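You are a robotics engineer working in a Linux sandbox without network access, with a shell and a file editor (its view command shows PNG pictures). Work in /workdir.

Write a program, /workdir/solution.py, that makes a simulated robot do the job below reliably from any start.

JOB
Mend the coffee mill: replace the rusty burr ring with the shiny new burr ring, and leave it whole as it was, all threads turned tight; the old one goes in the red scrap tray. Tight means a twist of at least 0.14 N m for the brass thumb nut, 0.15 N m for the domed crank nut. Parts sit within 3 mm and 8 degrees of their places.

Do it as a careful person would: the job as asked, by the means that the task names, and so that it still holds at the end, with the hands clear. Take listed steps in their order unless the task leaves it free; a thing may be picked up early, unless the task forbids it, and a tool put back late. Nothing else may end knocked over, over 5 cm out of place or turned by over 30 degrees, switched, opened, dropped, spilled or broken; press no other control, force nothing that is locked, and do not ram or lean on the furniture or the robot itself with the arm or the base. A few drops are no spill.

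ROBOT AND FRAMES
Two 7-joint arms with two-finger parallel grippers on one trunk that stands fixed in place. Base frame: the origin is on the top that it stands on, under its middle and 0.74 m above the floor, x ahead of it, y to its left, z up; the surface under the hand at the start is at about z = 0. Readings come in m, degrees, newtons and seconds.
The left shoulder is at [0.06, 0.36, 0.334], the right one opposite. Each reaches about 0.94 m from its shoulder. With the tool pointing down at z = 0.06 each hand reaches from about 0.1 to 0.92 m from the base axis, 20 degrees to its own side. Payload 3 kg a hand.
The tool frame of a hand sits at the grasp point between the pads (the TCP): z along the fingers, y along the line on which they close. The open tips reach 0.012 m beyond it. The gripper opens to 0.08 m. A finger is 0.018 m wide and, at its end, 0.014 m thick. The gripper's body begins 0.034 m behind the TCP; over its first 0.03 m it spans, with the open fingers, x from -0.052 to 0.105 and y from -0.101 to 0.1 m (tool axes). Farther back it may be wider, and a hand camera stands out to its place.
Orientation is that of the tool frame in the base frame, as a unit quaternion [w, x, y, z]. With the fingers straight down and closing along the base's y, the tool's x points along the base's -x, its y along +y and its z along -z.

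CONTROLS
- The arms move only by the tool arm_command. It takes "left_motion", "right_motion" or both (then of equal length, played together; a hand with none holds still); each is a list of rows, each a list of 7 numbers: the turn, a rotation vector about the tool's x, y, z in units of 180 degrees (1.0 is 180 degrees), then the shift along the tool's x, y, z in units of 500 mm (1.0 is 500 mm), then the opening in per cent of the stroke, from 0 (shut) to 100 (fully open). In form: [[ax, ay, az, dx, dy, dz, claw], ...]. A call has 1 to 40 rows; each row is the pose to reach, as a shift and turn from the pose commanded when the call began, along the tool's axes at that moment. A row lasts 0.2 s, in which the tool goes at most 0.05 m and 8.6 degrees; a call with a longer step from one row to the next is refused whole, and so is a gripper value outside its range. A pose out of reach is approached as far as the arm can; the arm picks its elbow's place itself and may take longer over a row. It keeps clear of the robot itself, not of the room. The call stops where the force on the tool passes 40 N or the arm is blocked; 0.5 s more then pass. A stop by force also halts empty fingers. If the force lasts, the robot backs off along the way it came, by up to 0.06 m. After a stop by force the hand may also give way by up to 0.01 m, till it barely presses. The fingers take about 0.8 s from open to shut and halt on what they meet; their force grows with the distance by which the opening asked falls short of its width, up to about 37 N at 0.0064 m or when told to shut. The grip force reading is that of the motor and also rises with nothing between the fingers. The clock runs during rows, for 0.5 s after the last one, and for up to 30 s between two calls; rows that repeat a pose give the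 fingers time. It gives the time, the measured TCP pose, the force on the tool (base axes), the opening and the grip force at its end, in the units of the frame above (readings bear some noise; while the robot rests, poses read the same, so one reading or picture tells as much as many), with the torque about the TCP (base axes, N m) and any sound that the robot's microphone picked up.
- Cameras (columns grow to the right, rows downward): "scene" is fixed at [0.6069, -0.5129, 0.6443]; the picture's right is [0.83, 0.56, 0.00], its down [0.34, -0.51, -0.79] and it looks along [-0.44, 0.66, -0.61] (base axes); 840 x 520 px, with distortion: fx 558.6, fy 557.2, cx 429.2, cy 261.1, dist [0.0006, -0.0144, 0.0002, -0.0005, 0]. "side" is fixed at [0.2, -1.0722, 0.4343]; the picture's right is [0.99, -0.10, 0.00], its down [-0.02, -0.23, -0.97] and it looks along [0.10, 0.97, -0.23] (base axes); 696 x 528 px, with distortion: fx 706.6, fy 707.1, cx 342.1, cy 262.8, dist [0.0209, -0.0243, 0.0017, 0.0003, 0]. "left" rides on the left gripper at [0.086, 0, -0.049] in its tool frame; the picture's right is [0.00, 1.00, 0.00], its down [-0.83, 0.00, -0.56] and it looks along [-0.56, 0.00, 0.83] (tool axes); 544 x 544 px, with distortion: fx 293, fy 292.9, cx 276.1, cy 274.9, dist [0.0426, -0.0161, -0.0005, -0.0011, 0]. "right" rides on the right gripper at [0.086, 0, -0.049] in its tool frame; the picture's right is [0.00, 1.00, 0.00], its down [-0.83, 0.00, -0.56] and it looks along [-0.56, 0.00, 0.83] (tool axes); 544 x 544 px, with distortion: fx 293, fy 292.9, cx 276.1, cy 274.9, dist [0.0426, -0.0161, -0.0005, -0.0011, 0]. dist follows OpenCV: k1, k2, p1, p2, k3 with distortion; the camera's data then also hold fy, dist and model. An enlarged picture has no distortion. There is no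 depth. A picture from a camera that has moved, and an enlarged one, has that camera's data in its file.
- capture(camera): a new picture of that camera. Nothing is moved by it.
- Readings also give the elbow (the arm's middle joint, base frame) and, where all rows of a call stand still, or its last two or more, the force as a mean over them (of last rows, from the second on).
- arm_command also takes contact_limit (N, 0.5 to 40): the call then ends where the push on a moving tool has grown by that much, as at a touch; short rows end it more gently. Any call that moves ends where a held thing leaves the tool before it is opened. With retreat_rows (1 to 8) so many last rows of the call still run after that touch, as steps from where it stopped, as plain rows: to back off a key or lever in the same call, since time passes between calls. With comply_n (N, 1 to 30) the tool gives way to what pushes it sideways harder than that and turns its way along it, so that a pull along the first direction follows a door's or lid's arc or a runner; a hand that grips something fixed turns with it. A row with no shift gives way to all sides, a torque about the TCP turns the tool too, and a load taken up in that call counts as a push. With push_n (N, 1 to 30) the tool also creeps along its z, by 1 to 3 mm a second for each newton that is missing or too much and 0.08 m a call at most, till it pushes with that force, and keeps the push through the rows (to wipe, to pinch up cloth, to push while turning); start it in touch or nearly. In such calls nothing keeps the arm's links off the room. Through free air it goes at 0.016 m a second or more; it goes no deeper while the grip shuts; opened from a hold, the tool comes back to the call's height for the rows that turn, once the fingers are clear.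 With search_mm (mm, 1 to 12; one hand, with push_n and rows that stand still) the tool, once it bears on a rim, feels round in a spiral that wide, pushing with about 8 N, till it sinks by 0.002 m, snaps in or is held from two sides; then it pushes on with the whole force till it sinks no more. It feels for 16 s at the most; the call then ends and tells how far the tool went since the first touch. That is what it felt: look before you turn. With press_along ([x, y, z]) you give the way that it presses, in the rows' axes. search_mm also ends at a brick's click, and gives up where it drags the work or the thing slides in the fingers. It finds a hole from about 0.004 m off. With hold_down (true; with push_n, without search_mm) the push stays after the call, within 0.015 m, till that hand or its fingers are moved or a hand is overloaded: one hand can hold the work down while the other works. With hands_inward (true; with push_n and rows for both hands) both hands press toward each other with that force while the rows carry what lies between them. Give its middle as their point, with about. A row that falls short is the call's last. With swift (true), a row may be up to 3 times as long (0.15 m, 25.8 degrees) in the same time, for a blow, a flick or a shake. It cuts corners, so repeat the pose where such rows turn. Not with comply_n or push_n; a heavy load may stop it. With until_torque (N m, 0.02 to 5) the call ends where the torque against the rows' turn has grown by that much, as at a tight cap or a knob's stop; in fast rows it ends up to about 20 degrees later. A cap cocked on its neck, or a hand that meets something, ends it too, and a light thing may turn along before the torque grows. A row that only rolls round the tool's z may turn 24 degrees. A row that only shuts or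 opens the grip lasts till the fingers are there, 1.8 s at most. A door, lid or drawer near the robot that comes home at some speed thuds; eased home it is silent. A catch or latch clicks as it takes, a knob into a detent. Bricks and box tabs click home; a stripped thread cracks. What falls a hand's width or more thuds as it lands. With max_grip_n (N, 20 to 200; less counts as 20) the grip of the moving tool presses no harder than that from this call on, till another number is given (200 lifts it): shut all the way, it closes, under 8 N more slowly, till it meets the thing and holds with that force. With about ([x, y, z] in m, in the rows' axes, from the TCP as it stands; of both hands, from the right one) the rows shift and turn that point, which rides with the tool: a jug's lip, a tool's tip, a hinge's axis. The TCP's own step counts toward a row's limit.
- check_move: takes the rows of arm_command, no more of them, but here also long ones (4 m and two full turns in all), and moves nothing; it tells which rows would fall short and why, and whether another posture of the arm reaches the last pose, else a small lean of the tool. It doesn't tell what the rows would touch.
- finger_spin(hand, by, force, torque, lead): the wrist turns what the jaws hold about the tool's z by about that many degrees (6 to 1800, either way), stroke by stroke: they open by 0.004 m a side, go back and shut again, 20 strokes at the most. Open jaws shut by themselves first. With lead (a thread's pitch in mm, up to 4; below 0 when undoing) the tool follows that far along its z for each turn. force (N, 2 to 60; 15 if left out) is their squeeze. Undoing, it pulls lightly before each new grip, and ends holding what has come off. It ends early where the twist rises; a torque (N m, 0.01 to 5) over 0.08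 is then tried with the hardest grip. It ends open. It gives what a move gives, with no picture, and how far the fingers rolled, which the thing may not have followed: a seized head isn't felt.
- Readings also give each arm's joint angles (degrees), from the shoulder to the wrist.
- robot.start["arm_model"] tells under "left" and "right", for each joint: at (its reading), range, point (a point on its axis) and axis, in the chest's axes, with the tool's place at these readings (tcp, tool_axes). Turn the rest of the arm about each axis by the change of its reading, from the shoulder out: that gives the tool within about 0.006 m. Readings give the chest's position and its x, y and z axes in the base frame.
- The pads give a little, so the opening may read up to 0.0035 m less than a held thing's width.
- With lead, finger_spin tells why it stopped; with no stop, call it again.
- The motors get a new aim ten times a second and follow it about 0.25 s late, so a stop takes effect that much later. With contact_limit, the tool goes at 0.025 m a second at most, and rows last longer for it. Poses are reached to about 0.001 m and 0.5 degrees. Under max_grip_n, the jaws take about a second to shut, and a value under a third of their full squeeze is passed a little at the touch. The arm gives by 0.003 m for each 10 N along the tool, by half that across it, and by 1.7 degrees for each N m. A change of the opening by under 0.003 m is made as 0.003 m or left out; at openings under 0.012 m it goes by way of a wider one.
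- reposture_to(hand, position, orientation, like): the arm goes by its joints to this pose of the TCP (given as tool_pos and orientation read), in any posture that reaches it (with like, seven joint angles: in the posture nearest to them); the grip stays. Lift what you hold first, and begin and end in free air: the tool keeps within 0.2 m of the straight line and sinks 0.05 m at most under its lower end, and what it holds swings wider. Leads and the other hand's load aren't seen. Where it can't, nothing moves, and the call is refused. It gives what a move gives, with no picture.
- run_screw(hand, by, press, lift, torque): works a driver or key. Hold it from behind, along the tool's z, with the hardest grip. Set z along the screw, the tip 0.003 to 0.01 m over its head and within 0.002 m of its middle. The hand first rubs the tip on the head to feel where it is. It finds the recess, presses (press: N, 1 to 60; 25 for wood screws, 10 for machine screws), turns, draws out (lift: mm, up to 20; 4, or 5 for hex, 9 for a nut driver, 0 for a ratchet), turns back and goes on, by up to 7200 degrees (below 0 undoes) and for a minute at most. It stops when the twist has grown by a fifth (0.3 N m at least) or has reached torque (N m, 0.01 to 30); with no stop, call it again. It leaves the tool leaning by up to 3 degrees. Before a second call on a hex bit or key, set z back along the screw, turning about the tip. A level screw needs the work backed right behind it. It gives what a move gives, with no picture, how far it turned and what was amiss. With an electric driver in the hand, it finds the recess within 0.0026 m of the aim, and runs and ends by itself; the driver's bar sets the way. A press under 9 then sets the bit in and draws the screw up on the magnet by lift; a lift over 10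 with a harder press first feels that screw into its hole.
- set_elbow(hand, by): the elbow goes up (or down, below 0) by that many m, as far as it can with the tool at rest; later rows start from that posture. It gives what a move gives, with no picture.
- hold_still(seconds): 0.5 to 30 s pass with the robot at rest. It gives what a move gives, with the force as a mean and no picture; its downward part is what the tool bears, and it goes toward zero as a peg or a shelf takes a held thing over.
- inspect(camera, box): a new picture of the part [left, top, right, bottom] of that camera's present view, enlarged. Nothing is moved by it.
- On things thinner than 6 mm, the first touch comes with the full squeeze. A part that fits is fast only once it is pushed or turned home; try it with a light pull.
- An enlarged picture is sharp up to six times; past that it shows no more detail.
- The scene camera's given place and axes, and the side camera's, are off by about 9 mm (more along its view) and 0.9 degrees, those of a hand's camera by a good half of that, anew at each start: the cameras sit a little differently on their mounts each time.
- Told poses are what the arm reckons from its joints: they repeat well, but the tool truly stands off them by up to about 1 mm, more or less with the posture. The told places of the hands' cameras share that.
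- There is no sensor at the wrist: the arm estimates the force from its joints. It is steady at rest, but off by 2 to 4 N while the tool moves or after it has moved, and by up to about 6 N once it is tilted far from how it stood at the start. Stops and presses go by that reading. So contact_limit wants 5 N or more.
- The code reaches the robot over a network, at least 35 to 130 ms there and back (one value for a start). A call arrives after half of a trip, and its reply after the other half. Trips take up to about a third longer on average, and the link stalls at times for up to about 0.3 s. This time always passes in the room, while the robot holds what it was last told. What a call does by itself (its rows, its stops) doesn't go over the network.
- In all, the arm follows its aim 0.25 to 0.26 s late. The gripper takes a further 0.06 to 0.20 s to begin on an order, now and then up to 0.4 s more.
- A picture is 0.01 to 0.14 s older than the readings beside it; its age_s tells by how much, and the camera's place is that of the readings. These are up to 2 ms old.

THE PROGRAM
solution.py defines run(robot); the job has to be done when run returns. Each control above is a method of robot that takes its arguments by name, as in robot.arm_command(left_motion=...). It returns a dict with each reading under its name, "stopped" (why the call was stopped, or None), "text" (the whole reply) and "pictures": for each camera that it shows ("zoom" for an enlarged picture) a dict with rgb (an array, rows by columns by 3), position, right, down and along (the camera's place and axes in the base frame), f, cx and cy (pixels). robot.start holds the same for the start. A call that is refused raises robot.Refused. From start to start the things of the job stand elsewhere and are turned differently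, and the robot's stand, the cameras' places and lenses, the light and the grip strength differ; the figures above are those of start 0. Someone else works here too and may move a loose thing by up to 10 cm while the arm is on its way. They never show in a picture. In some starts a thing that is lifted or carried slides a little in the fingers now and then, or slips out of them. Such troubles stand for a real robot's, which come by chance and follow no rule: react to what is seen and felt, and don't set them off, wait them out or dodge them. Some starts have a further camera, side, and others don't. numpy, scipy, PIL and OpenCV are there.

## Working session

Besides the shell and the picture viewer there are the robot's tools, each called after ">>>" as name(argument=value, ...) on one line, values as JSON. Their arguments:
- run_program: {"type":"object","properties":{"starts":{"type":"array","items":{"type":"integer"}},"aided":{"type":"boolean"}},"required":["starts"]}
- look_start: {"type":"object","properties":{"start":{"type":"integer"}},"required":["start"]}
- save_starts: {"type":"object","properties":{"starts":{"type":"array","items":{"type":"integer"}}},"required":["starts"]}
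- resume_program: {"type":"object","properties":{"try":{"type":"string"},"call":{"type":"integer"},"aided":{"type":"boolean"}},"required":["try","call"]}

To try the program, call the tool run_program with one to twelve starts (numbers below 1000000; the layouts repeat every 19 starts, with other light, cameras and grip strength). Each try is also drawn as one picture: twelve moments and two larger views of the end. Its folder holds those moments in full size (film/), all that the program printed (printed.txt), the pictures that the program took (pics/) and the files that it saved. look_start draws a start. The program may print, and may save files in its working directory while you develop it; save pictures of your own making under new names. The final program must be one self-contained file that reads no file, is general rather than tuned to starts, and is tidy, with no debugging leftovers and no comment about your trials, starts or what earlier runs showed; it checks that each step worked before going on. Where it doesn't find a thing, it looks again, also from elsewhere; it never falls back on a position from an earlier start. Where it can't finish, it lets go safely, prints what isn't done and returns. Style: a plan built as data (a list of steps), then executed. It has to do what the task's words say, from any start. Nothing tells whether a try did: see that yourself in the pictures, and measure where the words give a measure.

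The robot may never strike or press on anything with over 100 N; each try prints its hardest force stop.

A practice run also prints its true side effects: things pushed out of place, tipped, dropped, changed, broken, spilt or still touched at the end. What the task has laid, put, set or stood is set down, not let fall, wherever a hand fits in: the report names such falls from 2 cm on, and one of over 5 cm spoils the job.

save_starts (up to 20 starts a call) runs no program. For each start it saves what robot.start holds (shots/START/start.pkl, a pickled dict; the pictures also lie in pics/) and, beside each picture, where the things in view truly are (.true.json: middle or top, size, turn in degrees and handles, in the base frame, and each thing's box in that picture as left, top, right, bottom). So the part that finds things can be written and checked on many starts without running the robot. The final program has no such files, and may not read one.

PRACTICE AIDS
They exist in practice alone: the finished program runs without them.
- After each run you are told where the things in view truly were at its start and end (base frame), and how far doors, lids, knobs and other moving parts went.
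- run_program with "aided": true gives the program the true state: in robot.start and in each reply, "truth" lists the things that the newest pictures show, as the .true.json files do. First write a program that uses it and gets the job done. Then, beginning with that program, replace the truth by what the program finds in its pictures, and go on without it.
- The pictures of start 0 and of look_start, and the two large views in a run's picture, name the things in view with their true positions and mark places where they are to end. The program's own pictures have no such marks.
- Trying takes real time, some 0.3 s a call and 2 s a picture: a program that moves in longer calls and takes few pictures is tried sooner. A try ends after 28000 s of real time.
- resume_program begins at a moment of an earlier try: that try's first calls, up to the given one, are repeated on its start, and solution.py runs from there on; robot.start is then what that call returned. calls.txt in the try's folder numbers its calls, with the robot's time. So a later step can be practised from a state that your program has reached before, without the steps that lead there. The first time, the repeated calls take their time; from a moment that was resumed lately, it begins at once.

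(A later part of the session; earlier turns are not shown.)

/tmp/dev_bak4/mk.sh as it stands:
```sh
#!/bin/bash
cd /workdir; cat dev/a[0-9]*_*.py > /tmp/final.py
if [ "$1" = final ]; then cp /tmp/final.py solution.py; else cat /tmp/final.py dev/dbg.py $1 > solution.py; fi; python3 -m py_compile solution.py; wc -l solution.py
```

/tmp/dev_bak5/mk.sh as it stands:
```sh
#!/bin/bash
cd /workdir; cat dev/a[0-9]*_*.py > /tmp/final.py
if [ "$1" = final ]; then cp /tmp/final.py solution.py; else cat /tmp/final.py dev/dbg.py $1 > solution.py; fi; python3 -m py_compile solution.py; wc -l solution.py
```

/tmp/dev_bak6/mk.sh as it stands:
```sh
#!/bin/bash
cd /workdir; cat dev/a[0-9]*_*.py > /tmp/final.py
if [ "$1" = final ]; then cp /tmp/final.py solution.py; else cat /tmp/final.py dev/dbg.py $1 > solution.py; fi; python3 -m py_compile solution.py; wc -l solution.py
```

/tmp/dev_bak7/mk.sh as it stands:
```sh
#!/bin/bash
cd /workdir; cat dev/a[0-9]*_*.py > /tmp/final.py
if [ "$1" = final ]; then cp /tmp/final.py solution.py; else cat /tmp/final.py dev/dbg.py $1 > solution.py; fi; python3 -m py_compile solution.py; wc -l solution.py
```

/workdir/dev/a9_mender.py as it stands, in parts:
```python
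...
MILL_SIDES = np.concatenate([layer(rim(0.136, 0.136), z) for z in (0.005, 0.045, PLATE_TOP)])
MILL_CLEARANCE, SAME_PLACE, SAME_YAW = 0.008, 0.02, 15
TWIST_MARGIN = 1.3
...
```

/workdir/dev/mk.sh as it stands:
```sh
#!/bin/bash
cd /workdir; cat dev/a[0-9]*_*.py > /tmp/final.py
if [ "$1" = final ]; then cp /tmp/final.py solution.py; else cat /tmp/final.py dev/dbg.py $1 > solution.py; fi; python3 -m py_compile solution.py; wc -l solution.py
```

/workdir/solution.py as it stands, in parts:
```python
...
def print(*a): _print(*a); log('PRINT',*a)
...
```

View /workdir/runs/072_start223/film.png

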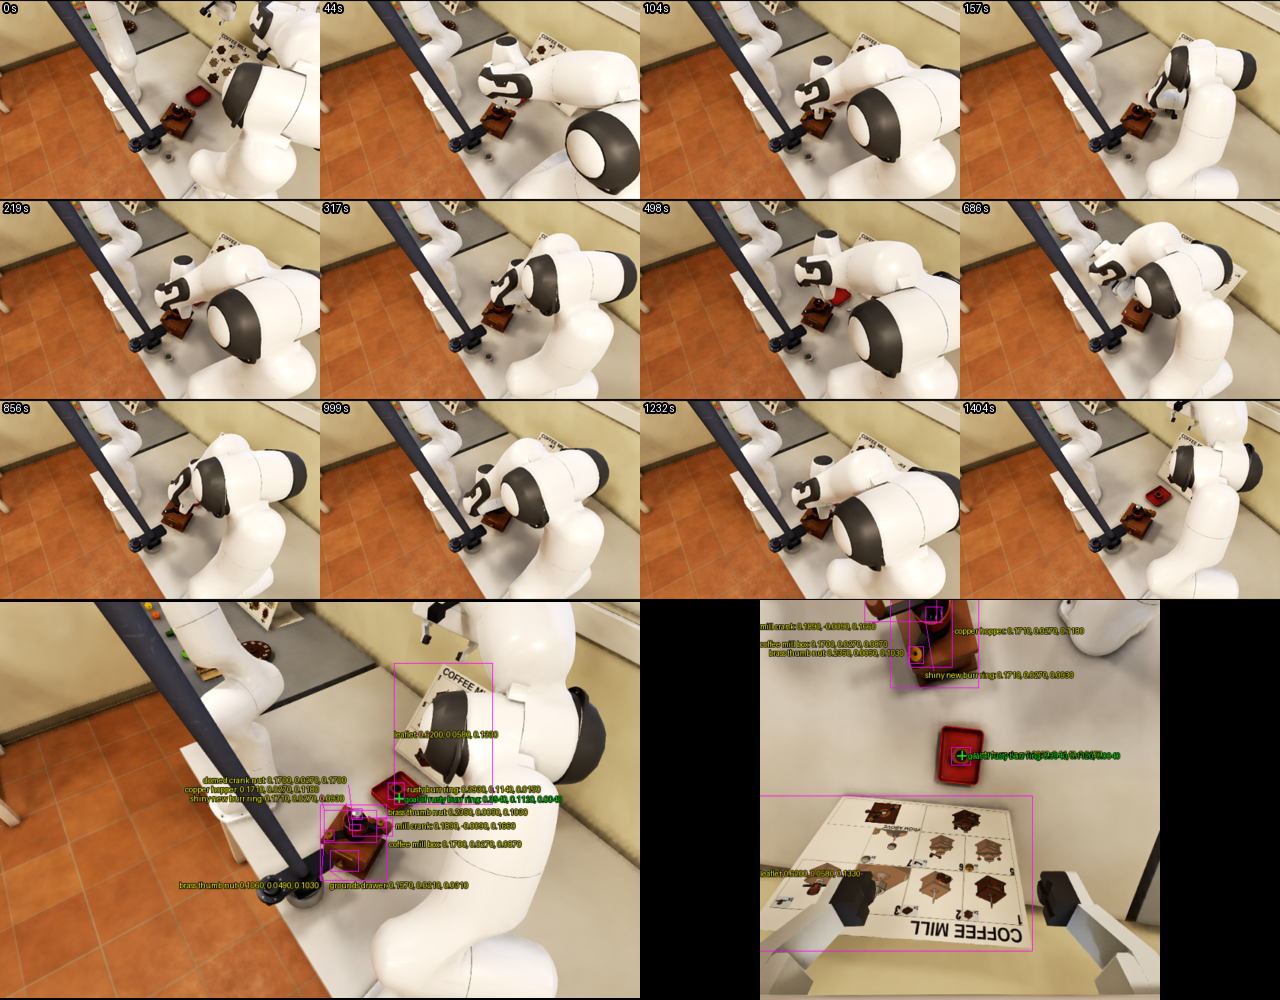

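```bash
cd /workdir; sed -i 's/^MILL_CLEARANCE, SAME_PLACE, SAME_YAW = 0.008, 0.02, 15/MILL_CLEARANCE, SAME_PLACE, SAME_YAW = 0.008, 0.02, 10/' dev/a9_mender.py; cat dev/a1_frames.py dev/a2_shapes.py dev/a3_sight.py
```

```text
"""Mend the coffee mill: strip it, swap the burr ring, build it up again and tighten the nuts."""
from collections import namedtuple
from contextlib import suppress
from functools import cached_property, partial
from itertools import product

import cv2
import numpy as np
from scipy.spatial import ConvexHull
from scipy.spatial.transform import Rotation

# ---------------------------------------------------------------- frames

UP = np.array([0.0, 0.0, 1.0])
FINGERS_DOWN = np.diag([-1.0, 1.0, -1.0])


def vec(x, y, z=0.0):
    return np.array([x, y, z], float)


def turn(axis, degrees):
    return Rotation.from_euler(axis, degrees, degrees=True).as_matrix()


def heading(degrees):
    return vec(np.cos(np.radians(degrees)), np.sin(np.radians(degrees)))


def bearing(v):
    return np.degrees(np.arctan2(v[1], v[0]))


def wrap(degrees, period=360.0):
    return (degrees + period / 2) % period - period / 2


def unit(v):
    return v / np.maximum(np.linalg.norm(v, axis=-1, keepdims=True), 1e-12)


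def level_gap(a, b):
    return float(np.hypot(a[0] - b[0], a[1] - b[1]))


def rotvec(R):
    return Rotation.from_matrix(R).as_rotvec()


class Pose:
    """A rigid frame: origin p and axes R."""

    def __init__(self, p, R=np.eye(3)):
        self.p, self.R = np.array(p, float), np.array(R, float)

    def __matmul__(self, other):
        return Pose(self.p + self.R @ other.p, self.R @ other.R)

    def inv(self):
        return Pose(-self.R.T @ self.p, self.R.T)

    def out(self, points):
        return np.asarray(points, float) @ self.R.T + self.p

    def into(self, points):
        return (np.asarray(points, float) - self.p) @ self.R

    def shifted(self, by):
        return Pose(self.p + by, self.R)

    def raised(self, dz):
        return self.shifted(dz * UP)

    def at_height(self, z):
        return self.raised(z - self.p[2])

    def spun(self, degrees):
        """Turned about the vertical through its own origin."""
        return Pose(self.p, turn('z', degrees) @ self.R)

    def nudged(self, twist):
        """Shifted and turned (a rotation vector) along its own axes."""
        return self @ Pose(twist[:3], Rotation.from_rotvec(twist[3:]).as_matrix())

    def toward(self, other, share):
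        step = Rotation.from_rotvec(share * rotvec(self.R.T @ other.R)).as_matrix()
        return Pose(self.p + share * (other.p - self.p), self.R @ step)

    def angle_to(self, other):
        return float(np.degrees(np.linalg.norm(rotvec(self.R.T @ other.R))))

    @property
    def yaw(self):
        return bearing(self.R[:, 0])

    @property
    def tilt(self):
        return float(np.degrees(np.arccos(np.clip(self.R[2, 2], -1, 1))))


def standing(p, yaw=0.0):
    return Pose(p, turn('z', yaw))


def tool(p, yaw, tilt=0.0):
    """Fingers down, the camera looking toward yaw; a positive tilt swings the camera up over the TCP."""
    return Pose(p, turn('z', yaw) @ FINGERS_DOWN @ turn('y', tilt))


# ---------------------------------------------------------------- shapes of the things

class Shape:
    """Convex pieces (corners, planes) and the edges that a picture can show (two ends, two face normals)."""

    def __init__(self, pieces=(), edges=()):
        self.pieces, self.edges = list(pieces), np.reshape(edges, (-1, 4, 3))

    def __add__(self, other):
        return Shape(self.pieces + other.pieces, np.concatenate([self.edges, other.edges]))

    def placed(self, pose):
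        pieces = []
        for corners, planes in self.pieces:
            normals = planes[:, :3] @ pose.R.T
            pieces.append((pose.out(corners), np.c_[normals, planes[:, 3] - normals @ pose.p]))
        return Shape(pieces, np.concatenate([pose.out(self.edges[:, :2]), self.edges[:, 2:] @ pose.R.T], 1))

    def at(self, x, y, z=0.0):
        return self.placed(Pose((x, y, z)))

    def plain(self):
        """The same bulk, with no edges to match."""
        return Shape(self.pieces)

    @property
    def corners(self):
        return np.concatenate([corners for corners, _ in self.pieces])

    def distance(self, points):
        """A lower bound of the distance from each point."""
        nearest = np.full(points.shape[:-1], np.inf)
        for corners, planes in self.pieces:
            gap = np.linalg.norm(points - np.clip(points, corners.min(0), corners.max(0)), axis=-1)
            near = gap < 0.14
            beyond = (points[near] @ planes[:, :3].T + planes[:, 3]).max(-1)
            gap[near] = np.where(beyond < 0, beyond, np.maximum(beyond, gap[near]))
            nearest = np.minimum(nearest, gap)
        return nearest

    def hides(self, points, eye):
        hidden = np.zeros(len(points), bool)
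        for _, planes in self.pieces:
            near = points @ planes[:, :3].T + planes[:, 3] + 2e-4
            rise = planes[:, :3] @ eye + planes[:, 3] - near
            crossing = -near / np.where(np.abs(rise) < 1e-9, 1e-9, rise)
            enters = np.where(rise < 0, crossing, 0).max(1, initial=0)
            hidden |= enters < np.where(rise >= 0, crossing, 1).min(1, initial=1)
        return hidden


def solid(corners):
    hull = ConvexHull(corners)
    normals = hull.equations[:, :3]
    edges = [[*hull.points[np.delete(hull.simplices[face], k)], normals[face], normals[other]]
             for face in range(len(normals)) for k, other in enumerate(hull.neighbors[face])
             if other > face and normals[face] @ normals[other] < 0.99999]
    return Shape([(hull.points[hull.vertices], np.unique(hull.equations.round(7), axis=0))], edges)


def layer(outline, z):
    return np.c_[outline, np.full(len(outline), z)]


def prism(outline, low, high):
    return solid(np.r_[layer(outline, low), layer(outline, high)])


def disc(radius, sides=32):
    return np.array([radius * heading(360 * i / sides)[:2] for i in range(sides)])


def oblong(length, width):
    return np.array([(1, 1), (-1, 1), (-1, -1), (1, -1)]) * [length / 2, width / 2]


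def lathe(*profile, sides=32):
    """A convex body of revolution from (radius, height) pairs."""
    return solid(np.concatenate([layer(disc(radius, sides), z) for radius, z in profile]))


def rod(a, b, radius):
    ends = Rotation.align_vectors([b - a], [UP])[0].apply(layer(disc(radius, 10), 0))
    return solid(np.r_[a + ends, b + ends])


def mark(outline, z):
    """The rim of a hole or hollow in a level face."""
    points = layer(outline, z)
    return Shape(edges=[[a, b, UP, -UP] for a, b in zip(points, np.roll(points, -1, 0))])


def mirrored(quarter):
    quarter = np.array(quarter)
    half = np.r_[quarter, quarter[::-1] * [-1, 1]]
    return np.r_[half, -half]


STUD_REACH, STUD_BEARING, PLATE_TOP = 0.068, 45.0, 0.090
STUDS = [STUD_REACH * heading(STUD_BEARING + half_turn) for half_turn in (0, 180)]
KNOB_REACH, PITCH, THREAD_LENGTH = 0.079, 0.001, 0.006

RING_OUTLINE = mirrored([(0.0228, 0.0), (0.0197, 0.0114), (0.0131, 0.018)])
RING = prism(RING_OUTLINE, 0, 0.022) + mark(disc(0.0138), 0.022)
THUMB_NUT = (lathe((0.007, 0), (0.007, 0.005)) + lathe((0.011, 0.004), (0.011, 0.016)) +
             mark(disc(0.0034, 16), 0) + mark(disc(0.0034, 16), 0.016))
DOME_NUT = (lathe((0.0078, 0), (0.0078, 0.006)) + lathe((0.012, 0.0052), (0.012, 0.0139)) +
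            lathe((0.011, 0.013), (0.011, 0.017), (0.005, 0.0194), (0.001, 0.02)) +
            mark(disc(0.0034, 16), 0) + mark(disc(0.011), 0.017))
KNOB = (lathe((0.0058, 0.005), (0.0058, 0.014), sides=16) + mark(disc(0.008), 0.038) +
        lathe((0.0058, 0.0127), (0.012, 0.019), (0.012, 0.0318), (0.008, 0.038)))
CRANK = (lathe((0.01, 0), (0.01, 0.014)) + mark(oblong(0.008, 0.008), 0.014) +
         prism(oblong(0.084, 0.0112), 0, 0.0053).at(0.042, 0) + KNOB.at(KNOB_REACH, 0))
CUP = lathe((0.028, 0.022), (0.031, 0.04), (0.0317, 0.056), sides=48)
HOPPER = (prism(mirrored([(0.0788, 0.0088), (0.0768, 0.0108)]), 0, 0.005) + lathe((0.0294, 0.004), (0.0294, 0.016)) +
          lathe((0.028, 0.016), (0.028, 0.022)).plain() + CUP +
          mark(disc(0.0289, 48), 0.056) + mark(disc(0.01), 0.0567) +
          mark(disc(0.0036, 16), 0.005).at(STUD_REACH, 0) + mark(disc(0.0036, 16), 0.005).at(-STUD_REACH, 0))
BOX = (prism(oblong(0.136, 0.136), 0, 0.008) + prism(oblong(0.116, 0.116), 0, 0.086) +
       prism(oblong(0.128, 0.128), 0.082, PLATE_TOP) + prism(oblong(0.016, 0.02), 0.023, 0.04).at(0, -0.066).plain() +
       lathe((0.005, 0.1), (0.005, 0.147), sides=16) + prism(oblong(0.007, 0.007), 0.146, 0.161) +
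       lathe((0.003, 0.16), (0.003, 0.174), sides=16) +
       sum((lathe((0.003, 0.089), (0.003, 0.108), sides=16).at(*stud) for stud in STUDS), Shape()))
TRAY_FLOOR = 0.004
TRAY = (Shape(edges=prism(mirrored([(0.065, 0.042), (0.0627, 0.0477), (0.057, 0.05)]), 0, 0.022).edges) +
        sum((prism(oblong(0.116, 0.003), 0, 0.022).at(0, side * 0.048) + prism(oblong(0.003, 0.086), 0, 0.022).at(side * 0.063, 0)
             for side in (-1, 1)), Shape()).plain())
LEAFLET = solid([(x, y, z) for x in (-0.21, 0.21) for y, z in ((0, 0), (0.139, 0.265), (0.193, 0))])


def finger_shape(width):
    """Both fingers in the tool frame."""
    pad = prism(oblong(0.018, 0.014), -0.0063, 0.009).at(0, 0.007)
    stem = solid(np.r_[layer(oblong(0.018, 0.012) + [0, 0.01], -0.006), layer(oblong(0.024, 0.024) + [0, 0.032], -0.04)])
    finger = (pad + stem).plain().at(0, width / 2)
    return finger + finger.placed(standing(np.zeros(3), 180))


# ---------------------------------------------------------------- matching shapes to pictures

LENS_DIP = 34.23
NOMINAL_MOUNT = Pose((0.0861, 0, -0.0497), turn('y', -LENS_DIP) @ turn('z', 90))
MOUNT_PLAY = np.array([0.004, 0.004, 0.007, 0.01, 0.01, 0.01])
ON_TABLE = np.array([0.02, 0.02, 0, 0, 0, 0.3])
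ADRIFT = np.array([0.01, 0.01, 0.003, 0.12, 0.12, 0.3])
ON_SEAT = np.array([0.001, 0.001, 0.004, 0.05, 0.05, 0.2])
ONE_VIEW = np.array([0.002, 0.002, 0, 0, 0, 0])
SCAN_DIRECTIONS = 12


class View:
    """An undistorted picture of the hand camera, with the tool pose, the fingers and their load at that moment."""

    def __init__(self, picture, hand, mount):
        self.image = picture['rgb'].astype(np.float32)
        self.f, self.centre = picture['f'], np.array([picture['cx'], picture['cy']])
        axes = Rotation.from_matrix(np.array([picture['right'], picture['down'], picture['along']]).T).as_matrix()
        self.tool = Pose(picture['position'], axes) @ NOMINAL_MOUNT.inv()
        self.hand, self.mount = hand.placed(self.tool), mount
        self.soft = cv2.GaussianBlur(16 * np.sqrt(self.image + 6), (0, 0), 1.0)

    @property
    def camera(self):
        return self.tool @ self.mount

    def pixels(self, points, camera=None):
        local = (camera or self.camera).into(points)
        return self.centre + self.f * local[..., :2] / np.maximum(local[..., 2:], 1e-3)

    def holds(self, pixels, border=3):
        return ((pixels > border) & (pixels < np.array(self.image.shape[1::-1]) - 1 - border)).all(-1)

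    def outline(self, shape, others=Shape(), spacing=6.0):
        """Points along the edges of a placed shape that show here, and the directions across them in the picture."""
        eye = self.camera.p
        a, b, first, second = shape.edges.transpose(1, 0, 2)
        front = [((eye - a) * normal).sum(1) > 0 for normal in (first, second)]
        shown = (front[0] != front[1]) | (front[0] & ((first * second).sum(1) < 0.5))
        a, b = a[shown], b[shown]
        span = self.pixels(b) - self.pixels(a)
        ends = np.cumsum(np.minimum(np.linalg.norm(span, axis=1), 2000) + 1e-9)
        along = np.arange(spacing / 2, ends[-1] if len(ends) else 0, spacing)
        edge = np.searchsorted(ends, along)
        share = (ends[edge] - along) / np.diff(ends, prepend=0)[edge]
        points, across = a[edge] + share[:, None] * (b - a)[edge], unit(span[edge, ::-1] * [1, -1])
        inside = self.holds(self.pixels(points))
        points, across = points[inside], across[inside]
        seen = ~(shape + others + self.hand).hides(points, eye)
        return points[seen], across[seen]

    @cached_property
    def edge_maps(self):
        """For each direction across an edge: how clearly (0 to 1) each pixel lies on such an edge."""
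        down, right = np.gradient(self.soft, axis=(0, 1))
        directions = disc(1, 2 * SCAN_DIRECTIONS)[:SCAN_DIRECTIONS]
        squares = np.array([((x * right + y * down) ** 2).sum(2) for x, y in directions], np.float32)
        along = np.roll(squares, SCAN_DIRECTIONS // 2, 0)
        return np.maximum(squares - 3 * along, 0) / (squares + along + 25)

    def edge_offsets(self, pixels, across, reach):
        """For each pixel: how far across the likeliest edge lies, and how sure (0 to 1) that edge is."""
        steps = np.arange(-np.ceil(reach) - 2, np.ceil(reach) + 3)
        line = pixels[:, None] + steps[:, None] * across[:, None]
        profile = 0
        for side in (-2, 0, 2):
            at = (line + side * (across[:, ::-1] * [1, -1])[:, None]).astype(np.float32)
            profile = profile + cv2.remap(self.soft, at, None, cv2.INTER_LINEAR, borderMode=cv2.BORDER_REPLICATE) / 3
        slope = np.linalg.norm(profile[:, 2:] - profile[:, :-2], axis=2) / 2
        before, here, after = slope[:, :-2], slope[:, 1:-1], slope[:, 2:]
        sure = np.where((here >= before) & (here > after), here ** 2 / (here ** 2 + 36), 0)
        rows = np.arange(len(pixels))
        best = (sure * here ** 0.3 * np.exp(-0.5 * (steps[2:-2] / (0.7 * reach)) ** 2)).argmax(1)
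        before, here, after = before[rows, best], here[rows, best], after[rows, best]
        return steps[2:-2][best] + 0.5 * (after - before) / np.maximum(2 * here - before - after, 1e-6), sure[rows, best]


def match(views, shape, pose, freedom, reach, others=Shape(), mount_play=np.zeros(6)):
    """Moves a shape (and, given mount_play, the camera on the hand) till its edges lie on those of the pictures.

    freedom is the expected error of the pose along and about its own axes, reach how far off (m) an edge may be at
    first. Gives the pose and the share of the shape's edges that the pictures bear out.
    """
    spread, mount = np.r_[freedom, mount_play], views[0].mount
    free, state, support = np.flatnonzero(spread), np.zeros(12), 0.0
    for gap in np.r_[np.geomspace(reach, 0.0006, 7), 0.0005, 0.0005]:
        now = pose.nudged(state[:6])
        slopes, misses, weights, borne = [], [], [], []
        for view in views:
            view.mount = mount.nudged(state[6:])
            points, across = view.outline(shape.placed(now), others)
            if not len(points):
                continue
            pixels = view.pixels(points)
            span = max(2.5, gap * view.f / np.median(np.linalg.norm(points - view.camera.p, axis=1)))
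            offset, sure = view.edge_offsets(pixels, across, span)
            moved = [view.pixels(pose.nudged(trial[:6]).out(now.into(points)), view.tool @ mount.nudged(trial[6:]))
                     for trial in state + 1e-5 * np.eye(12)[free]]
            slopes.append(((moved - pixels) * across).sum(2).T / 1e-5 / span)
            misses.append(offset / span)
            weights.append(sure)
            borne.extend(sure * (np.abs(offset) < 0.6 * span))
        if len(borne) < 12:
            return now, 0.0
        slopes, misses, weights = np.concatenate(slopes), np.concatenate(misses), np.concatenate(weights)
        step = np.zeros(len(free))
        for _ in range(4):
            weighted = slopes.T * weights / (1 + ((misses - slopes @ step) / 0.35) ** 2)
            step = np.linalg.solve(weighted @ slopes + np.diag(spread[free] ** -2.0),
                                   weighted @ misses - state[free] / spread[free] ** 2)
        state[free] += step
        support = float(np.mean(borne))
    for view in views:
        view.mount = mount.nudged(state[6:])
    return pose.nudged(state[:6]), support


def evidence(views, shape, others):
    """How well (0 to 1) the pictures show a placed shape, by the direction of edges that they bear out least."""
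    centre, score, shown, whole = standing(shape.corners.mean(0)), 0.0, 0, 1
    shape = shape.placed(centre.inv())
    for view in views:
        fitted = shape.placed(match([view], shape, centre, ONE_VIEW, 0.004, others)[0])
        points, across = view.outline(fitted, others)
        whole += len(view.outline(fitted)[0])
        if len(points):
            span = max(2.5, 0.0005 * view.f / np.linalg.norm(centre.p - view.camera.p))
            offset, sure = view.edge_offsets(view.pixels(points), across, span)
            weights = (across @ disc(1, 12)[:6].T) ** 4
            score += len(points) * ((sure * (np.abs(offset) < 0.6 * span)) @ weights / (weights.sum(0) + 1)).min()
            shown += len(points)
    return score / np.sqrt((shown + 1) * whole)


def edge_scan(views, shape, places, yaws, step):
    """Tries a shape at each yaw and each of some places, a step apart; gives the best score (0 to 1) and its pose."""
    centre, scores, counts = places.mean(0), np.zeros((len(yaws), len(places))), np.zeros((len(yaws), 1))
    for view in views:
        scale = view.f / np.linalg.norm(centre - view.camera.p)
        blot = 2 * int(0.6 * step * scale) + 1
        maps = [cv2.blur(cv2.dilate(edges, np.ones((blot, blot))), (blot, blot)) for edges in view.edge_maps]
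        maps = np.pad(maps, [[0], [1], [1]])
        shifts = np.rint(view.pixels(places) - view.pixels(centre)).astype(int)
        for i, yaw in enumerate(yaws):
            points, across = view.outline(shape.placed(standing(centre, yaw)), spacing=1.5 * step * scale)
            directions = np.rint(np.arctan2(across[:, 1], across[:, 0]) / np.pi * SCAN_DIRECTIONS).astype(int) % SCAN_DIRECTIONS
            at = np.clip(np.rint(view.pixels(points)).astype(int)[:, None] + shifts + 1, 0, np.array(maps.shape[:0:-1]) - 1)
            scores[i] += maps[directions[:, None], at[..., 1], at[..., 0]].sum(0)
            counts[i] += len(points)
    scores /= counts + 5
    yaw, place = np.unravel_index(scores.argmax(), scores.shape)
    return scores[yaw, place], standing(places[place], yaws[yaw])
```

```bash
cd /workdir; cat dev/a4_search.py dev/a5_reach.py dev/a6_arm.py
```

```text
# ---------------------------------------------------------------- finding things by their colours

CELL = 0.004
PLAN_X, PLAN_Y = np.arange(-0.14, 0.7, CELL), np.arange(-0.62, 0.62, CELL)
PLAN_GRID = np.stack(np.meshgrid(PLAN_X, PLAN_Y, indexing='ij'), -1)


def ramp(values, low, high):
    return np.clip((values - low) / (high - low), 0, 1)


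def colour_maps(view):
    """How much (0 to 1) each pixel of a wide view has each colour, judged against the table top."""
    rgb = cv2.GaussianBlur(view.image, (0, 0), 1.0) + 4
    rgb /= np.median(rgb[60:330, 100:444].reshape(-1, 3), axis=0)
    value, spread = rgb.max(2), np.ptp(rgb, axis=2) + 1e-6
    hue = (rgb[..., 1] - rgb[..., 2]) / spread + 2 * (rgb[..., 0] < 0.9 * value)
    vivid = ramp(spread / value, 0.18, 0.33)
    bare = (1 - vivid) * ramp(value, 0.35, 0.55)
    red, brass = vivid * ramp(hue, 0.25, 0.15), vivid * ramp(hue, 0.5, 0.6) * ramp(hue, 1.2, 1.0)
    return {'bare': bare, 'filled': 1 - bare, 'dark': ramp(value, 0.8, 0.4), 'red': red, 'brass': brass,
            'brown': vivid * ramp(hue, 0.15, 0.25) * ramp(hue, 0.65, 0.55)}


def covered(view, shape, margin=3):
    """The pixels that a placed shape takes up."""
    mask = np.zeros(view.image.shape[:2], np.uint8)
    for corners, _ in shape.pieces:
        ahead = corners[view.camera.into(corners)[:, 2] > 0.01]
        if len(ahead) > 2:
            cv2.fillConvexPoly(mask, cv2.convexHull(view.pixels(ahead).astype(np.int32)), 1)
    return cv2.dilate(mask, np.ones((2 * margin + 1,) * 2, np.uint8)) > 0


def inland(area):
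    """How far (m) each cell of the plan lies within the outer border of the largest patch of an area."""
    area = np.pad(area, 1).astype(np.uint8)
    border = max(cv2.findContours(area, cv2.RETR_EXTERNAL, cv2.CHAIN_APPROX_SIMPLE)[0], key=cv2.contourArea)
    return CELL * cv2.distanceTransform(cv2.fillPoly(0 * area, [border], 1), cv2.DIST_L2, 5)[1:-1, 1:-1]


def colour_search(views, probes, period, others=Shape(), count=3):
    """The likeliest places (score up to 1, pose) of a thing, given as (colour, weight, height, outline points) probes."""
    yaws = np.arange(0, period, 3.0) if period else [0.0]
    sights = [(view, colour_maps(view), ~covered(view, others + view.hand)) for view in views]
    scores = np.ones((len(yaws), len(PLAN_X), len(PLAN_Y)), np.float32)
    for colour, weight, z, points in probes:
        level, votes = np.dstack([PLAN_GRID, np.full(PLAN_GRID.shape[:2], z)]), 0
        for view, colours, seen in sights:
            votes = votes + cv2.remap(np.dstack([colours[colour] * seen, seen]).astype(np.float32),
                                      view.pixels(level).astype(np.float32), None, cv2.INTER_LINEAR)
        border = int(np.linalg.norm(points, axis=1).max() / CELL) + 2
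        agreement = np.pad((votes[..., 0] + 0.02) / (votes[..., 1] + 0.05), border)
        for score, yaw in zip(scores, yaws):
            cells = border + np.rint(points @ turn('z', yaw)[:2, :2].T / CELL).astype(int)
            mean = sum(agreement[i:i + len(PLAN_X), j:j + len(PLAN_Y)] for i, j in cells) / len(cells)
            score *= mean ** (weight / sum(probe[1] for probe in probes))
    found, best = [], cv2.GaussianBlur(scores.max(0), (0, 0), 0.7)
    for _ in range(count):
        i, j = np.unravel_index(best.argmax(), best.shape)
        found.append((float(best[i, j]), standing(vec(*PLAN_GRID[i, j]), yaws[scores[:, i, j].argmax()])))
        best[np.linalg.norm(PLAN_GRID - PLAN_GRID[i, j], axis=2) < 0.035] = 0
    return found


def rim(length, width, step=0.015):
    """Points along the sides of an oblong."""
    corners = oblong(length, width)
    return np.concatenate([np.linspace(a, b, int(np.linalg.norm(b - a) / step) + 1, endpoint=False)
                           for a, b in zip(corners, np.roll(corners, -1, 0))])


def on_page(colour, weight, up, across):
    """A probe on the leaning page of the leaflet, `up` from its lower edge."""
    return colour, weight, 0.883 * up, np.array([(x, 0.469 * up) for x in across])


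BOX_COLOURS = [('filled', 2, PLATE_TOP, rim(0.116, 0.116)), ('filled', 2, 0.008, rim(0.124, 0.124)),
               ('brown', 1, PLATE_TOP, rim(0.1, 0.1)), ('bare', 1, PLATE_TOP, rim(0.144, 0.144))]
TRAY_COLOURS = [('red', 1, 0.022, rim(0.118, 0.088)), ('red', 1, 0.004, rim(0.06, 0.04)), ('bare', 1, 0.022, rim(0.146, 0.116))]
RING_COLOURS = [('dark', 2, 0.018, disc(0.005, 6)), ('bare', 1, 0.022, disc(0.018, 12)), ('bare', 1, 0, disc(0.042, 16))]
RUSTY_RING_COLOURS = [('filled', 1, 0.022, disc(0.018, 12)), ('brown', 1, 0.022, disc(0.018, 12)),
                      ('bare', 1, 0, disc(0.042, 16))]
THUMB_NUT_COLOURS = [('brass', 2, 0.012, disc(0.006, 6)), ('bare', 1, 0, disc(0.028, 12))]
DOME_NUT_COLOURS = [('dark', 1, 0.008, disc(0.007, 8)), ('bare', 3, 0, disc(0.024, 12))]
CRANK_COLOURS = [('dark', 1, 0.004, np.linspace((0, 0), (0.06, 0), 8)), ('brown', 1, 0.03, disc(0.005, 4) + [KNOB_REACH, 0]),
                 ('bare', 1, 0, rim(0.14, 0.056) + [0.04, 0])]
HOPPER_COLOURS = [('dark', 1, 0.005, np.array([(x, 0) for x in (-0.075, -0.06, -0.045, 0.045, 0.06, 0.075)])),
                  ('filled', 1, 0.04, disc(0.022, 8)), ('bare', 1, 0, rim(0.19, 0.11))]
LEAFLET_COLOURS = [on_page('brown', 2, 0.034, (-0.12, -0.102, -0.084, 0.072, 0.095, 0.118)),
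                   on_page('brown', 2, 0.06, (-0.12, -0.102, -0.084, 0.072, 0.095, 0.112)),
                   on_page('bare', 2, 0.04, (-0.19, -0.15, -0.055, 0, 0.048, 0.145, 0.19)),
                   on_page('brown', 1, 0.124, (-0.165, -0.14, -0.064, -0.04)),
                   on_page('bare', 1, 0.124, (-0.195, -0.102, 0, 0.115, 0.155)),
                   on_page('brown', 1, 0.208, (-0.165, -0.14, -0.06, -0.04, 0.02, 0.08, 0.14, 0.165)),
                   on_page('bare', 1, 0.235, (-0.19, -0.102, -0.008, 0.112, 0.195))]


# ---------------------------------------------------------------- reach and clearance

class Chain:
    """Forward and inverse kinematics of one arm, for many postures at once."""

    def __init__(self, start, side):
        model = start['arm_model'][side]
        chest = Pose(start['chest position'], np.array(start['chest axes']).T)
        self.at, self.limits = np.radians(model['at']), np.radians(model['range'])
        self.points, self.axes = chest.out(model['point']), unit(np.array(model['axis']) @ chest.R.T)
        self.tcp = chest @ Pose(model['tcp'], Rotation.from_matrix(np.array(model['tool_axes']).T).as_matrix())
        self.shoulder = self.points[0]

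    def forward(self, Q):
        R, t = np.tile(np.eye(3), (len(Q), 1, 1)), np.zeros((len(Q), 3))
        points, axes = [], []
        for i, (point, axis) in enumerate(zip(self.points, self.axes)):
            points.append(R @ point + t)
            axes.append(R @ axis)
            K, a = np.cross(np.eye(3), axis), (Q[:, i] - self.at[i])[:, None, None]
            R = R @ (np.eye(3) + np.sin(a) * K + (1 - np.cos(a)) * (K @ K))
            t = points[-1] - R @ point
        return R @ self.tcp.p + t, R @ self.tcp.R, np.stack(points, 1), np.stack(axes, 1)

    def solve(self, goal, Q, rounds=25):
        """Postures near Q that reach the goal, and which of them do."""
        for _ in range(rounds):
            p, R, points, axes = self.forward(Q)
            error = np.c_[goal.p - p, 0.3 * rotvec(goal.R @ R.transpose(0, 2, 1))]
            reached = np.linalg.norm(error, axis=1) < 5e-4
            if reached.all():
                break
            J = np.concatenate([np.cross(axes, p[:, None] - points), 0.3 * axes], 2)
            step = (J @ np.linalg.solve(J.transpose(0, 2, 1) @ J + 1e-4 * np.eye(6), error[..., None]))[..., 0]
            step *= np.minimum(1, 0.5 / (np.abs(step).max(1, keepdims=True) + 1e-9))
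            Q = np.clip(Q + step, self.limits[:, 0], self.limits[:, 1])
        return Q, reached

    def seeds(self, goal):
        """Elbow-up postures with several swivels, wrist bends and rolls, as starts for solve."""
        facing = np.radians(bearing(goal.p - self.shoulder)) * np.sign(self.axes[0][2])
        return np.array([[facing - s, 0.3, s, 2.1, w, 0.7, r] for s in (-0.7, 0.0, 0.5, 1.0)
                         for w in (-1.6, 0.0, 1.6) for r in (-2.9, -0.8, 1.3)])

    def slack(self, Q):
        """Degrees left to the nearest joint limit, or to the stretched elbow."""
        left = np.degrees(np.minimum(Q - self.limits[:, 0], self.limits[:, 1] - Q).min(1))
        return np.minimum(left, np.degrees(Q[:, 3]) - STRETCHED)

    def balls(self, Q):
        """Centres of the balls (radii LINK_RADII) that stand for the links from the upper arm to the wrist."""
        p, R, points, axes = self.forward(Q)
        shoulder, upper, elbow, wrist = points[:, 0], points[:, 2], points[:, 3], points[:, 4]
        back = -R[:, :, 2]
        bend = elbow + unit(np.cross(axes[:, 3], axes[:, 4])) * 0.0825
        bend = wrist + axes[:, 4] * ((bend - wrist) * axes[:, 4]).sum(1, keepdims=True)
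        return np.stack([0.5 * (shoulder + upper), upper, elbow, bend, 0.67 * bend + 0.33 * wrist,
                         0.33 * bend + 0.67 * wrist, wrist, p + 0.24 * back, p + 0.19 * back, p + 0.14 * back], 1)


STRETCHED, KEEP_OUT_MARGIN = 33, 0.024
LINK_RADII = np.array([0.07, 0.08, 0.1, 0.075, 0.065, 0.075, 0.085, 0.055, 0.055, 0.048])
MAST = (lathe((0.047, 0), (0.047, 0.1), sides=12) + prism(oblong(0.162, 0.05), 0.085, 0.118).at(-0.009, 0) +
        rod(vec(0, 0, 0.1), vec(-0.16, 0, 1.0), 0.022))
PEDESTAL = (prism(oblong(0.16, 0.19), 0, 0.08).at(-0.08, 0) + lathe((0.095, 0), (0.09, 0.06), (0.07, 0.15), sides=12) +
            lathe((0.07, 0.15), (0.07, 0.4), sides=12))
KEEP_OUT = PEDESTAL + lathe((0.083, 0.1), (0.083, 0.4), sides=12)
BACK_WALL = prism(oblong(0.4, 2.0), 0, 1.2).at(0.89, 0)


def hand_balls(width, load=Shape()):
    """The gripper, its camera and what it holds, as balls (x, y, z, radius) in the tool frame."""
    balls = [(0, y, z, 0.023) for y in np.linspace(-0.08, 0.08, 9) for z in (-0.055, -0.085)]
    balls += [(0.091, 0, -0.064, 0.021), (0.096, 0, -0.045, 0.01), (0.06, 0, -0.085, 0.01)]
    balls += [(-0.04, 0, -0.058, 0.018), (-0.04, 0, -0.074, 0.018), (0, -0.065, -0.127, 0.03), (0, 0.07, -0.118, 0.02)]
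    for side in (-1, 1):
        balls += [(0, side * (width / 2 + 0.007), 0.002, 0.01), (0, side * (width / 2 + 0.016), -0.022, 0.012)]
    for corners, _ in load.pieces:
        balls += [(*corner, 0.002) for corner in corners[::1 + len(corners) // 12]]
    return np.array(balls)


def clears_ground(pose, ground=0.0):
    """Whether the finger tips, the camera and the body of a leaning hand stay off a level surface."""
    tips = pose.out([(0.009, 0, 0.012), (-0.009, 0, 0.012)])
    body = pose.out([(0.105, 0, -0.036), (-0.052, 0, -0.034), (0, 0.1, -0.034), (0, -0.1, -0.034)])
    return tips[:, 2].min() > ground + 0.0005 and body[:, 2].min() > ground + 0.004


def between(start, goal, shift, angle):
    """Poses along the straight way from start to goal, in steps of at most shift and angle."""
    count = int(max(1, np.ceil(np.linalg.norm(goal.p - start.p) / shift), np.ceil(start.angle_to(goal) / angle - 1e-6)))
    return [start.toward(goal, (i + 1) / count) for i in range(count)]


def lowest(path):
    return min(path, key=lambda pose: pose.p[2])


Route = namedtuple('Route', 'merit path posture choice')
COMFORTABLE, HOPELESS = 1.87, -9.0


class Planner:
    """Finds postures in which the working arm follows a path, clear of the robot itself and of the things."""

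    def __init__(self, chain):
        self.chain, self.body = chain, MAST
        self.own_pedestal = PEDESTAL.at(*chain.shoulder[:2])
        self.pedestals = KEEP_OUT.at(*chain.shoulder[:2]) + KEEP_OUT.at(*chain.shoulder[:2] * [1, -1])

    def mind(self, idle_chain, joints):
        """Takes in how the other arm stands."""
        _, _, points, axes = idle_chain.forward(joints[None])
        shoulder, across = idle_chain.shoulder, 0.11 * axes[0, 1]
        self.body = (MAST + PEDESTAL.at(*shoulder[:2]) + rod(shoulder - across, shoulder + across, 0.07) +
                     rod(shoulder, points[0, 3], 0.07))

    def link_room(self, Q, things):
        balls = self.chain.balls(Q)
        room = np.minimum((self.body + BACK_WALL + things).distance(balls), balls[..., 2])
        room[:, 5:] = np.minimum(room[:, 5:], self.own_pedestal.distance(balls[:, 5:]))
        return (room - LINK_RADII).min(1)

    def hand_room(self, poses, balls, things):
        """The hand's least clearance from the arms' pedestals and from all else."""
        centres = np.array([pose.out(balls[:, :3]) for pose in poses])
        return [(shape.distance(centres) - balls[:, 3]).min() for shape in (self.pedestals, self.body + BACK_WALL + things)]

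    def swing_room(self, start, goal, balls, things):
        """The least clearance on the way by the joints from one posture to another."""
        Q = np.linspace(start, goal, 24)
        p, R, _, _ = self.chain.forward(Q)
        kept_off, room = self.hand_room(map(Pose, p, R), balls, things)
        return min(self.link_room(Q, things).min(), kept_off - 0.01, room, p[:, 2].min() - 0.1)

    def follow(self, path, balls, things, hand_things):
        """The merit (up to 2) of a path and the best posture to begin it in, or None."""
        poses = path[:1] + [pose for a, b in zip(path, path[1:]) for pose in between(a, b, 0.05, 24)]
        kept_off, room = self.hand_room(poses, balls, hand_things)
        if room < 0.002 or kept_off < 0.008:
            return None
        first, reached = self.chain.solve(path[0], self.chain.seeds(path[0]), 30)
        first = first[reached]
        Q, trail = first, []
        for pose in poses:
            if not len(Q):
                return None
            Q, reached = self.chain.solve(pose, Q, 8)
            kept = reached & (self.chain.slack(Q) > 2)
            first, Q, trail = first[kept], Q[kept], [step[kept] for step in trail + [Q]]
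        if not len(Q):
            return None
        flat = np.concatenate(trail)
        slack = self.chain.slack(flat).reshape(len(trail), -1).min(0)
        room = np.minimum(room, self.link_room(flat, things).reshape(len(trail), -1).min(0))
        merit = np.minimum(slack / 15, 1) + np.minimum(room / 0.025, 1) - np.abs(first[:, [2, 4]]) @ [0.35, 0.1]
        merit -= np.clip((KEEP_OUT_MARGIN - kept_off) / 0.003, 0, 2)
        best = np.where(room > 0, merit, HOPELESS).argmax()
        return (merit[best], first[best]) if room[best] > 0 else None

    def routes(self, options, balls, things, hand_things):
        """The usable ones of some (drawback, path, choice) options, best first; the search ends at a comfortable one."""
        routes, barred = [], {}
        for drawback, path, choice in sorted(options, key=lambda option: option[0]):
            if routes and routes[0].merit > COMFORTABLE - drawback:
                break
            low = lowest(path)
            followed = not barred.get(low) and self.follow(path, balls, things, hand_things)
            if followed:
                routes.append(Route(followed[0] - drawback, path, followed[1], choice))
                routes.sort(key=lambda route: -route.merit)
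            elif low not in barred:
                barred[low] = not self.follow([low], balls, things, hand_things)
        return routes


# ---------------------------------------------------------------- driving an arm

ROW_SHIFT, ROW_TURN, ROW_ROLL, MAX_ROWS, FULL_OPENING = 0.04, 8.0, 23.9, 40, 0.08


class Trouble(Exception):
    """A step did not go as planned."""


class NoWay(Trouble):
    """The arm can't get where it should."""


class Arm:
    """One arm: its last readings, the pose it was last told (aim), its moves and its camera."""

    def __init__(self, robot, side):
        self.robot, self.side, self.chain = robot, side, Chain(robot.start, side)
        self.note(robot.start)
        self.aim, self.opening, self.mount = self.pose, min(self.width, FULL_OPENING), NOMINAL_MOUNT
        self.lens = robot.start['pictures'][side]

    def note(self, reply):
        w, x, y, z = reply[self.side + '_orientation']
        self.pose = Pose(reply[self.side + '_tool_pos'], Rotation.from_quat([x, y, z, w]).as_matrix())
        self.joints = np.radians(reply[self.side + '_joint angles'])
        self.width = reply[self.side + '_gripper_width']
        self.force = np.array(reply[self.side + '_ft_force'])
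        self.torque = np.array(reply[self.side + '_wrist_torque'])
        self.stopped = reply.get('stopped') or ('out of reach' if 'out of reach' in reply.get('text', '') else None)

    @property
    def sag(self):
        """How far the tool stands above (or below) its aim."""
        return self.pose.p[2] - self.aim.p[2]

    def rows(self, path):
        rows, turned = [], np.zeros(3)
        for pose, opening in path:
            local = self.aim.inv() @ pose
            shortest = rotvec(local.R) / np.pi
            turned = min(shortest, shortest - 2 * unit(shortest), key=lambda way, last=turned: np.linalg.norm(way - last))
            rows.append([*turned.tolist(), *(local.p / 0.5).tolist(), float(100 * min(opening / FULL_OPENING, 1))])
        return {self.side + '_motion': rows}

    def reaches(self, poses):
        """Whether the robot says that it can pass through these poses from where it stands."""
        return 'fall short' not in self.robot.check_move(**self.rows([(pose, self.opening) for pose in poses]))['text']

    def play(self, path, **limits):
        """Runs a list of (pose, opening) and tells whether it ran to its end."""
        for first in range(0, len(path), MAX_ROWS):
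            part = path[first:first + MAX_ROWS]
            self.note(self.robot.arm_command(**self.rows(part), **limits))
            self.aim, self.opening = part[-1]
            if self.stopped:
                self.aim = self.pose
                return False
        return True

    def go(self, goal, opening=None, shift=ROW_SHIFT, rest=0, **limits):
        local = self.aim.inv() @ goal
        rolls_only = np.abs(np.r_[local.p[:2], local.R[:2, 2]]).max() < 1e-7
        poses = between(self.aim, goal, shift, ROW_ROLL if rolls_only else ROW_TURN) + [goal] * rest
        return self.play([(pose, self.opening if opening is None else opening) for pose in poses], **limits)

    def approach(self, goal):
        """Goes toward a pose as far as the arm reaches, and tells whether it got there."""
        arrived = self.go(goal)
        self.insist(arrived or self.stopped == 'out of reach')
        return arrived

    def grip(self, opening):
        return self.play([(self.aim, opening)])

    def feel_in(self):
        """Presses the held thing down and feels round in a spiral till it sinks."""
        self.play([(self.aim, 0)] * 3, push_n=8, search_mm=3, press_along=(-self.aim.R[2]).tolist())
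        self.aim = self.pose

    def resists(self, twist):
        """Whether the nut between the fingers withstands this twist (N m) in the way that tightens it."""
        self.note(self.robot.finger_spin(hand=self.side, by=12, force=60, torque=twist, lead=1000 * PITCH))
        self.aim = self.pose
        return 'torque asked' in (self.stopped or '')

    def swing(self, goal, joints):
        """Goes by the joints to a pose in free air; tells whether the robot agreed to."""
        x, y, z, w = Rotation.from_matrix(goal.R).as_quat().tolist()
        try:
            self.note(self.robot.reposture_to(hand=self.side, position=goal.p.tolist(), orientation=[w, x, y, z],
                                              like=np.degrees(joints).tolist()))
        except self.robot.Refused:
            return False
        self.aim = self.pose if self.stopped else goal
        return True

    def fold(self, degrees):
        """Goes to these joint angles; tells whether the robot agreed to."""
        p, R, _, _ = self.chain.forward(np.radians([degrees]))
        return self.swing(Pose(p[0], R[0]), np.radians(degrees))

    def insist(self, done):
        if not done:
            raise Trouble(f'the {self.side} arm was stopped: {self.stopped}')

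    def look(self, point=None, size=0.0, load=Shape()):
        """A picture of `size` m round a point, or of all that the camera sees; the load may hide some of it."""
        side = len(self.lens['rgb'])
        middle, half = np.full(2, side / 2), side / 2
        if point is not None:
            x, y, depth = (self.pose @ self.mount).into(point)
            half = np.clip(self.lens['f'] * size / 2 / max(depth, 0.02), side / 12, half)
            middle = [self.lens['cx'], self.lens['cy']] + self.lens['f'] * np.array([x, y]) / max(depth, 0.02)
        left, top = np.clip(middle - half, 0, side - 2 * half).astype(int).tolist()
        box = [left, top, left + int(2 * half), top + int(2 * half)]
        picture = self.robot.inspect(camera=self.side, box=box)['pictures']['zoom']
        return View(picture, finger_shape(self.width) + load, self.mount)
```

```bash
cd /workdir; bash dev/mk.sh final; awk 'length>130' solution.py; cp solution.py /tmp/solution_v073.py; rm -rf /tmp/dev_bak8; cp -r dev /tmp/dev_bak8; python3 - <<'EOF'
import ast,re
src=open('/workdir/solution.py').read(); t=ast.parse(src)
names=set()
for n in ast.walk(t):
    if isinstance(n,(ast.FunctionDef,ast.ClassDef)): names.add(n.name)
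for n in t.body:
    if isinstance(n,ast.Assign):
        for x in ast.walk(n.targets[0]):
            if isinstance(x,ast.Name): names.add(x.id)
    if isinstance(n,(ast.Import,ast.ImportFrom)):
        for a in n.names: names.add(a.asname or a.name)
print([n for n in names if len(re.findall(r'\b'+n+r'\b',src))<2])
print([a for a in set(re.findall(r'self\.(\w+)',src)) if len(re.findall(r'\b'+a+r'\b',src))<2])
EOF
grep -n "open(\|pickle\|truth" solution.py
```

```text
2038 solution.py
['run', '__matmul__', '__add__']
[]
```

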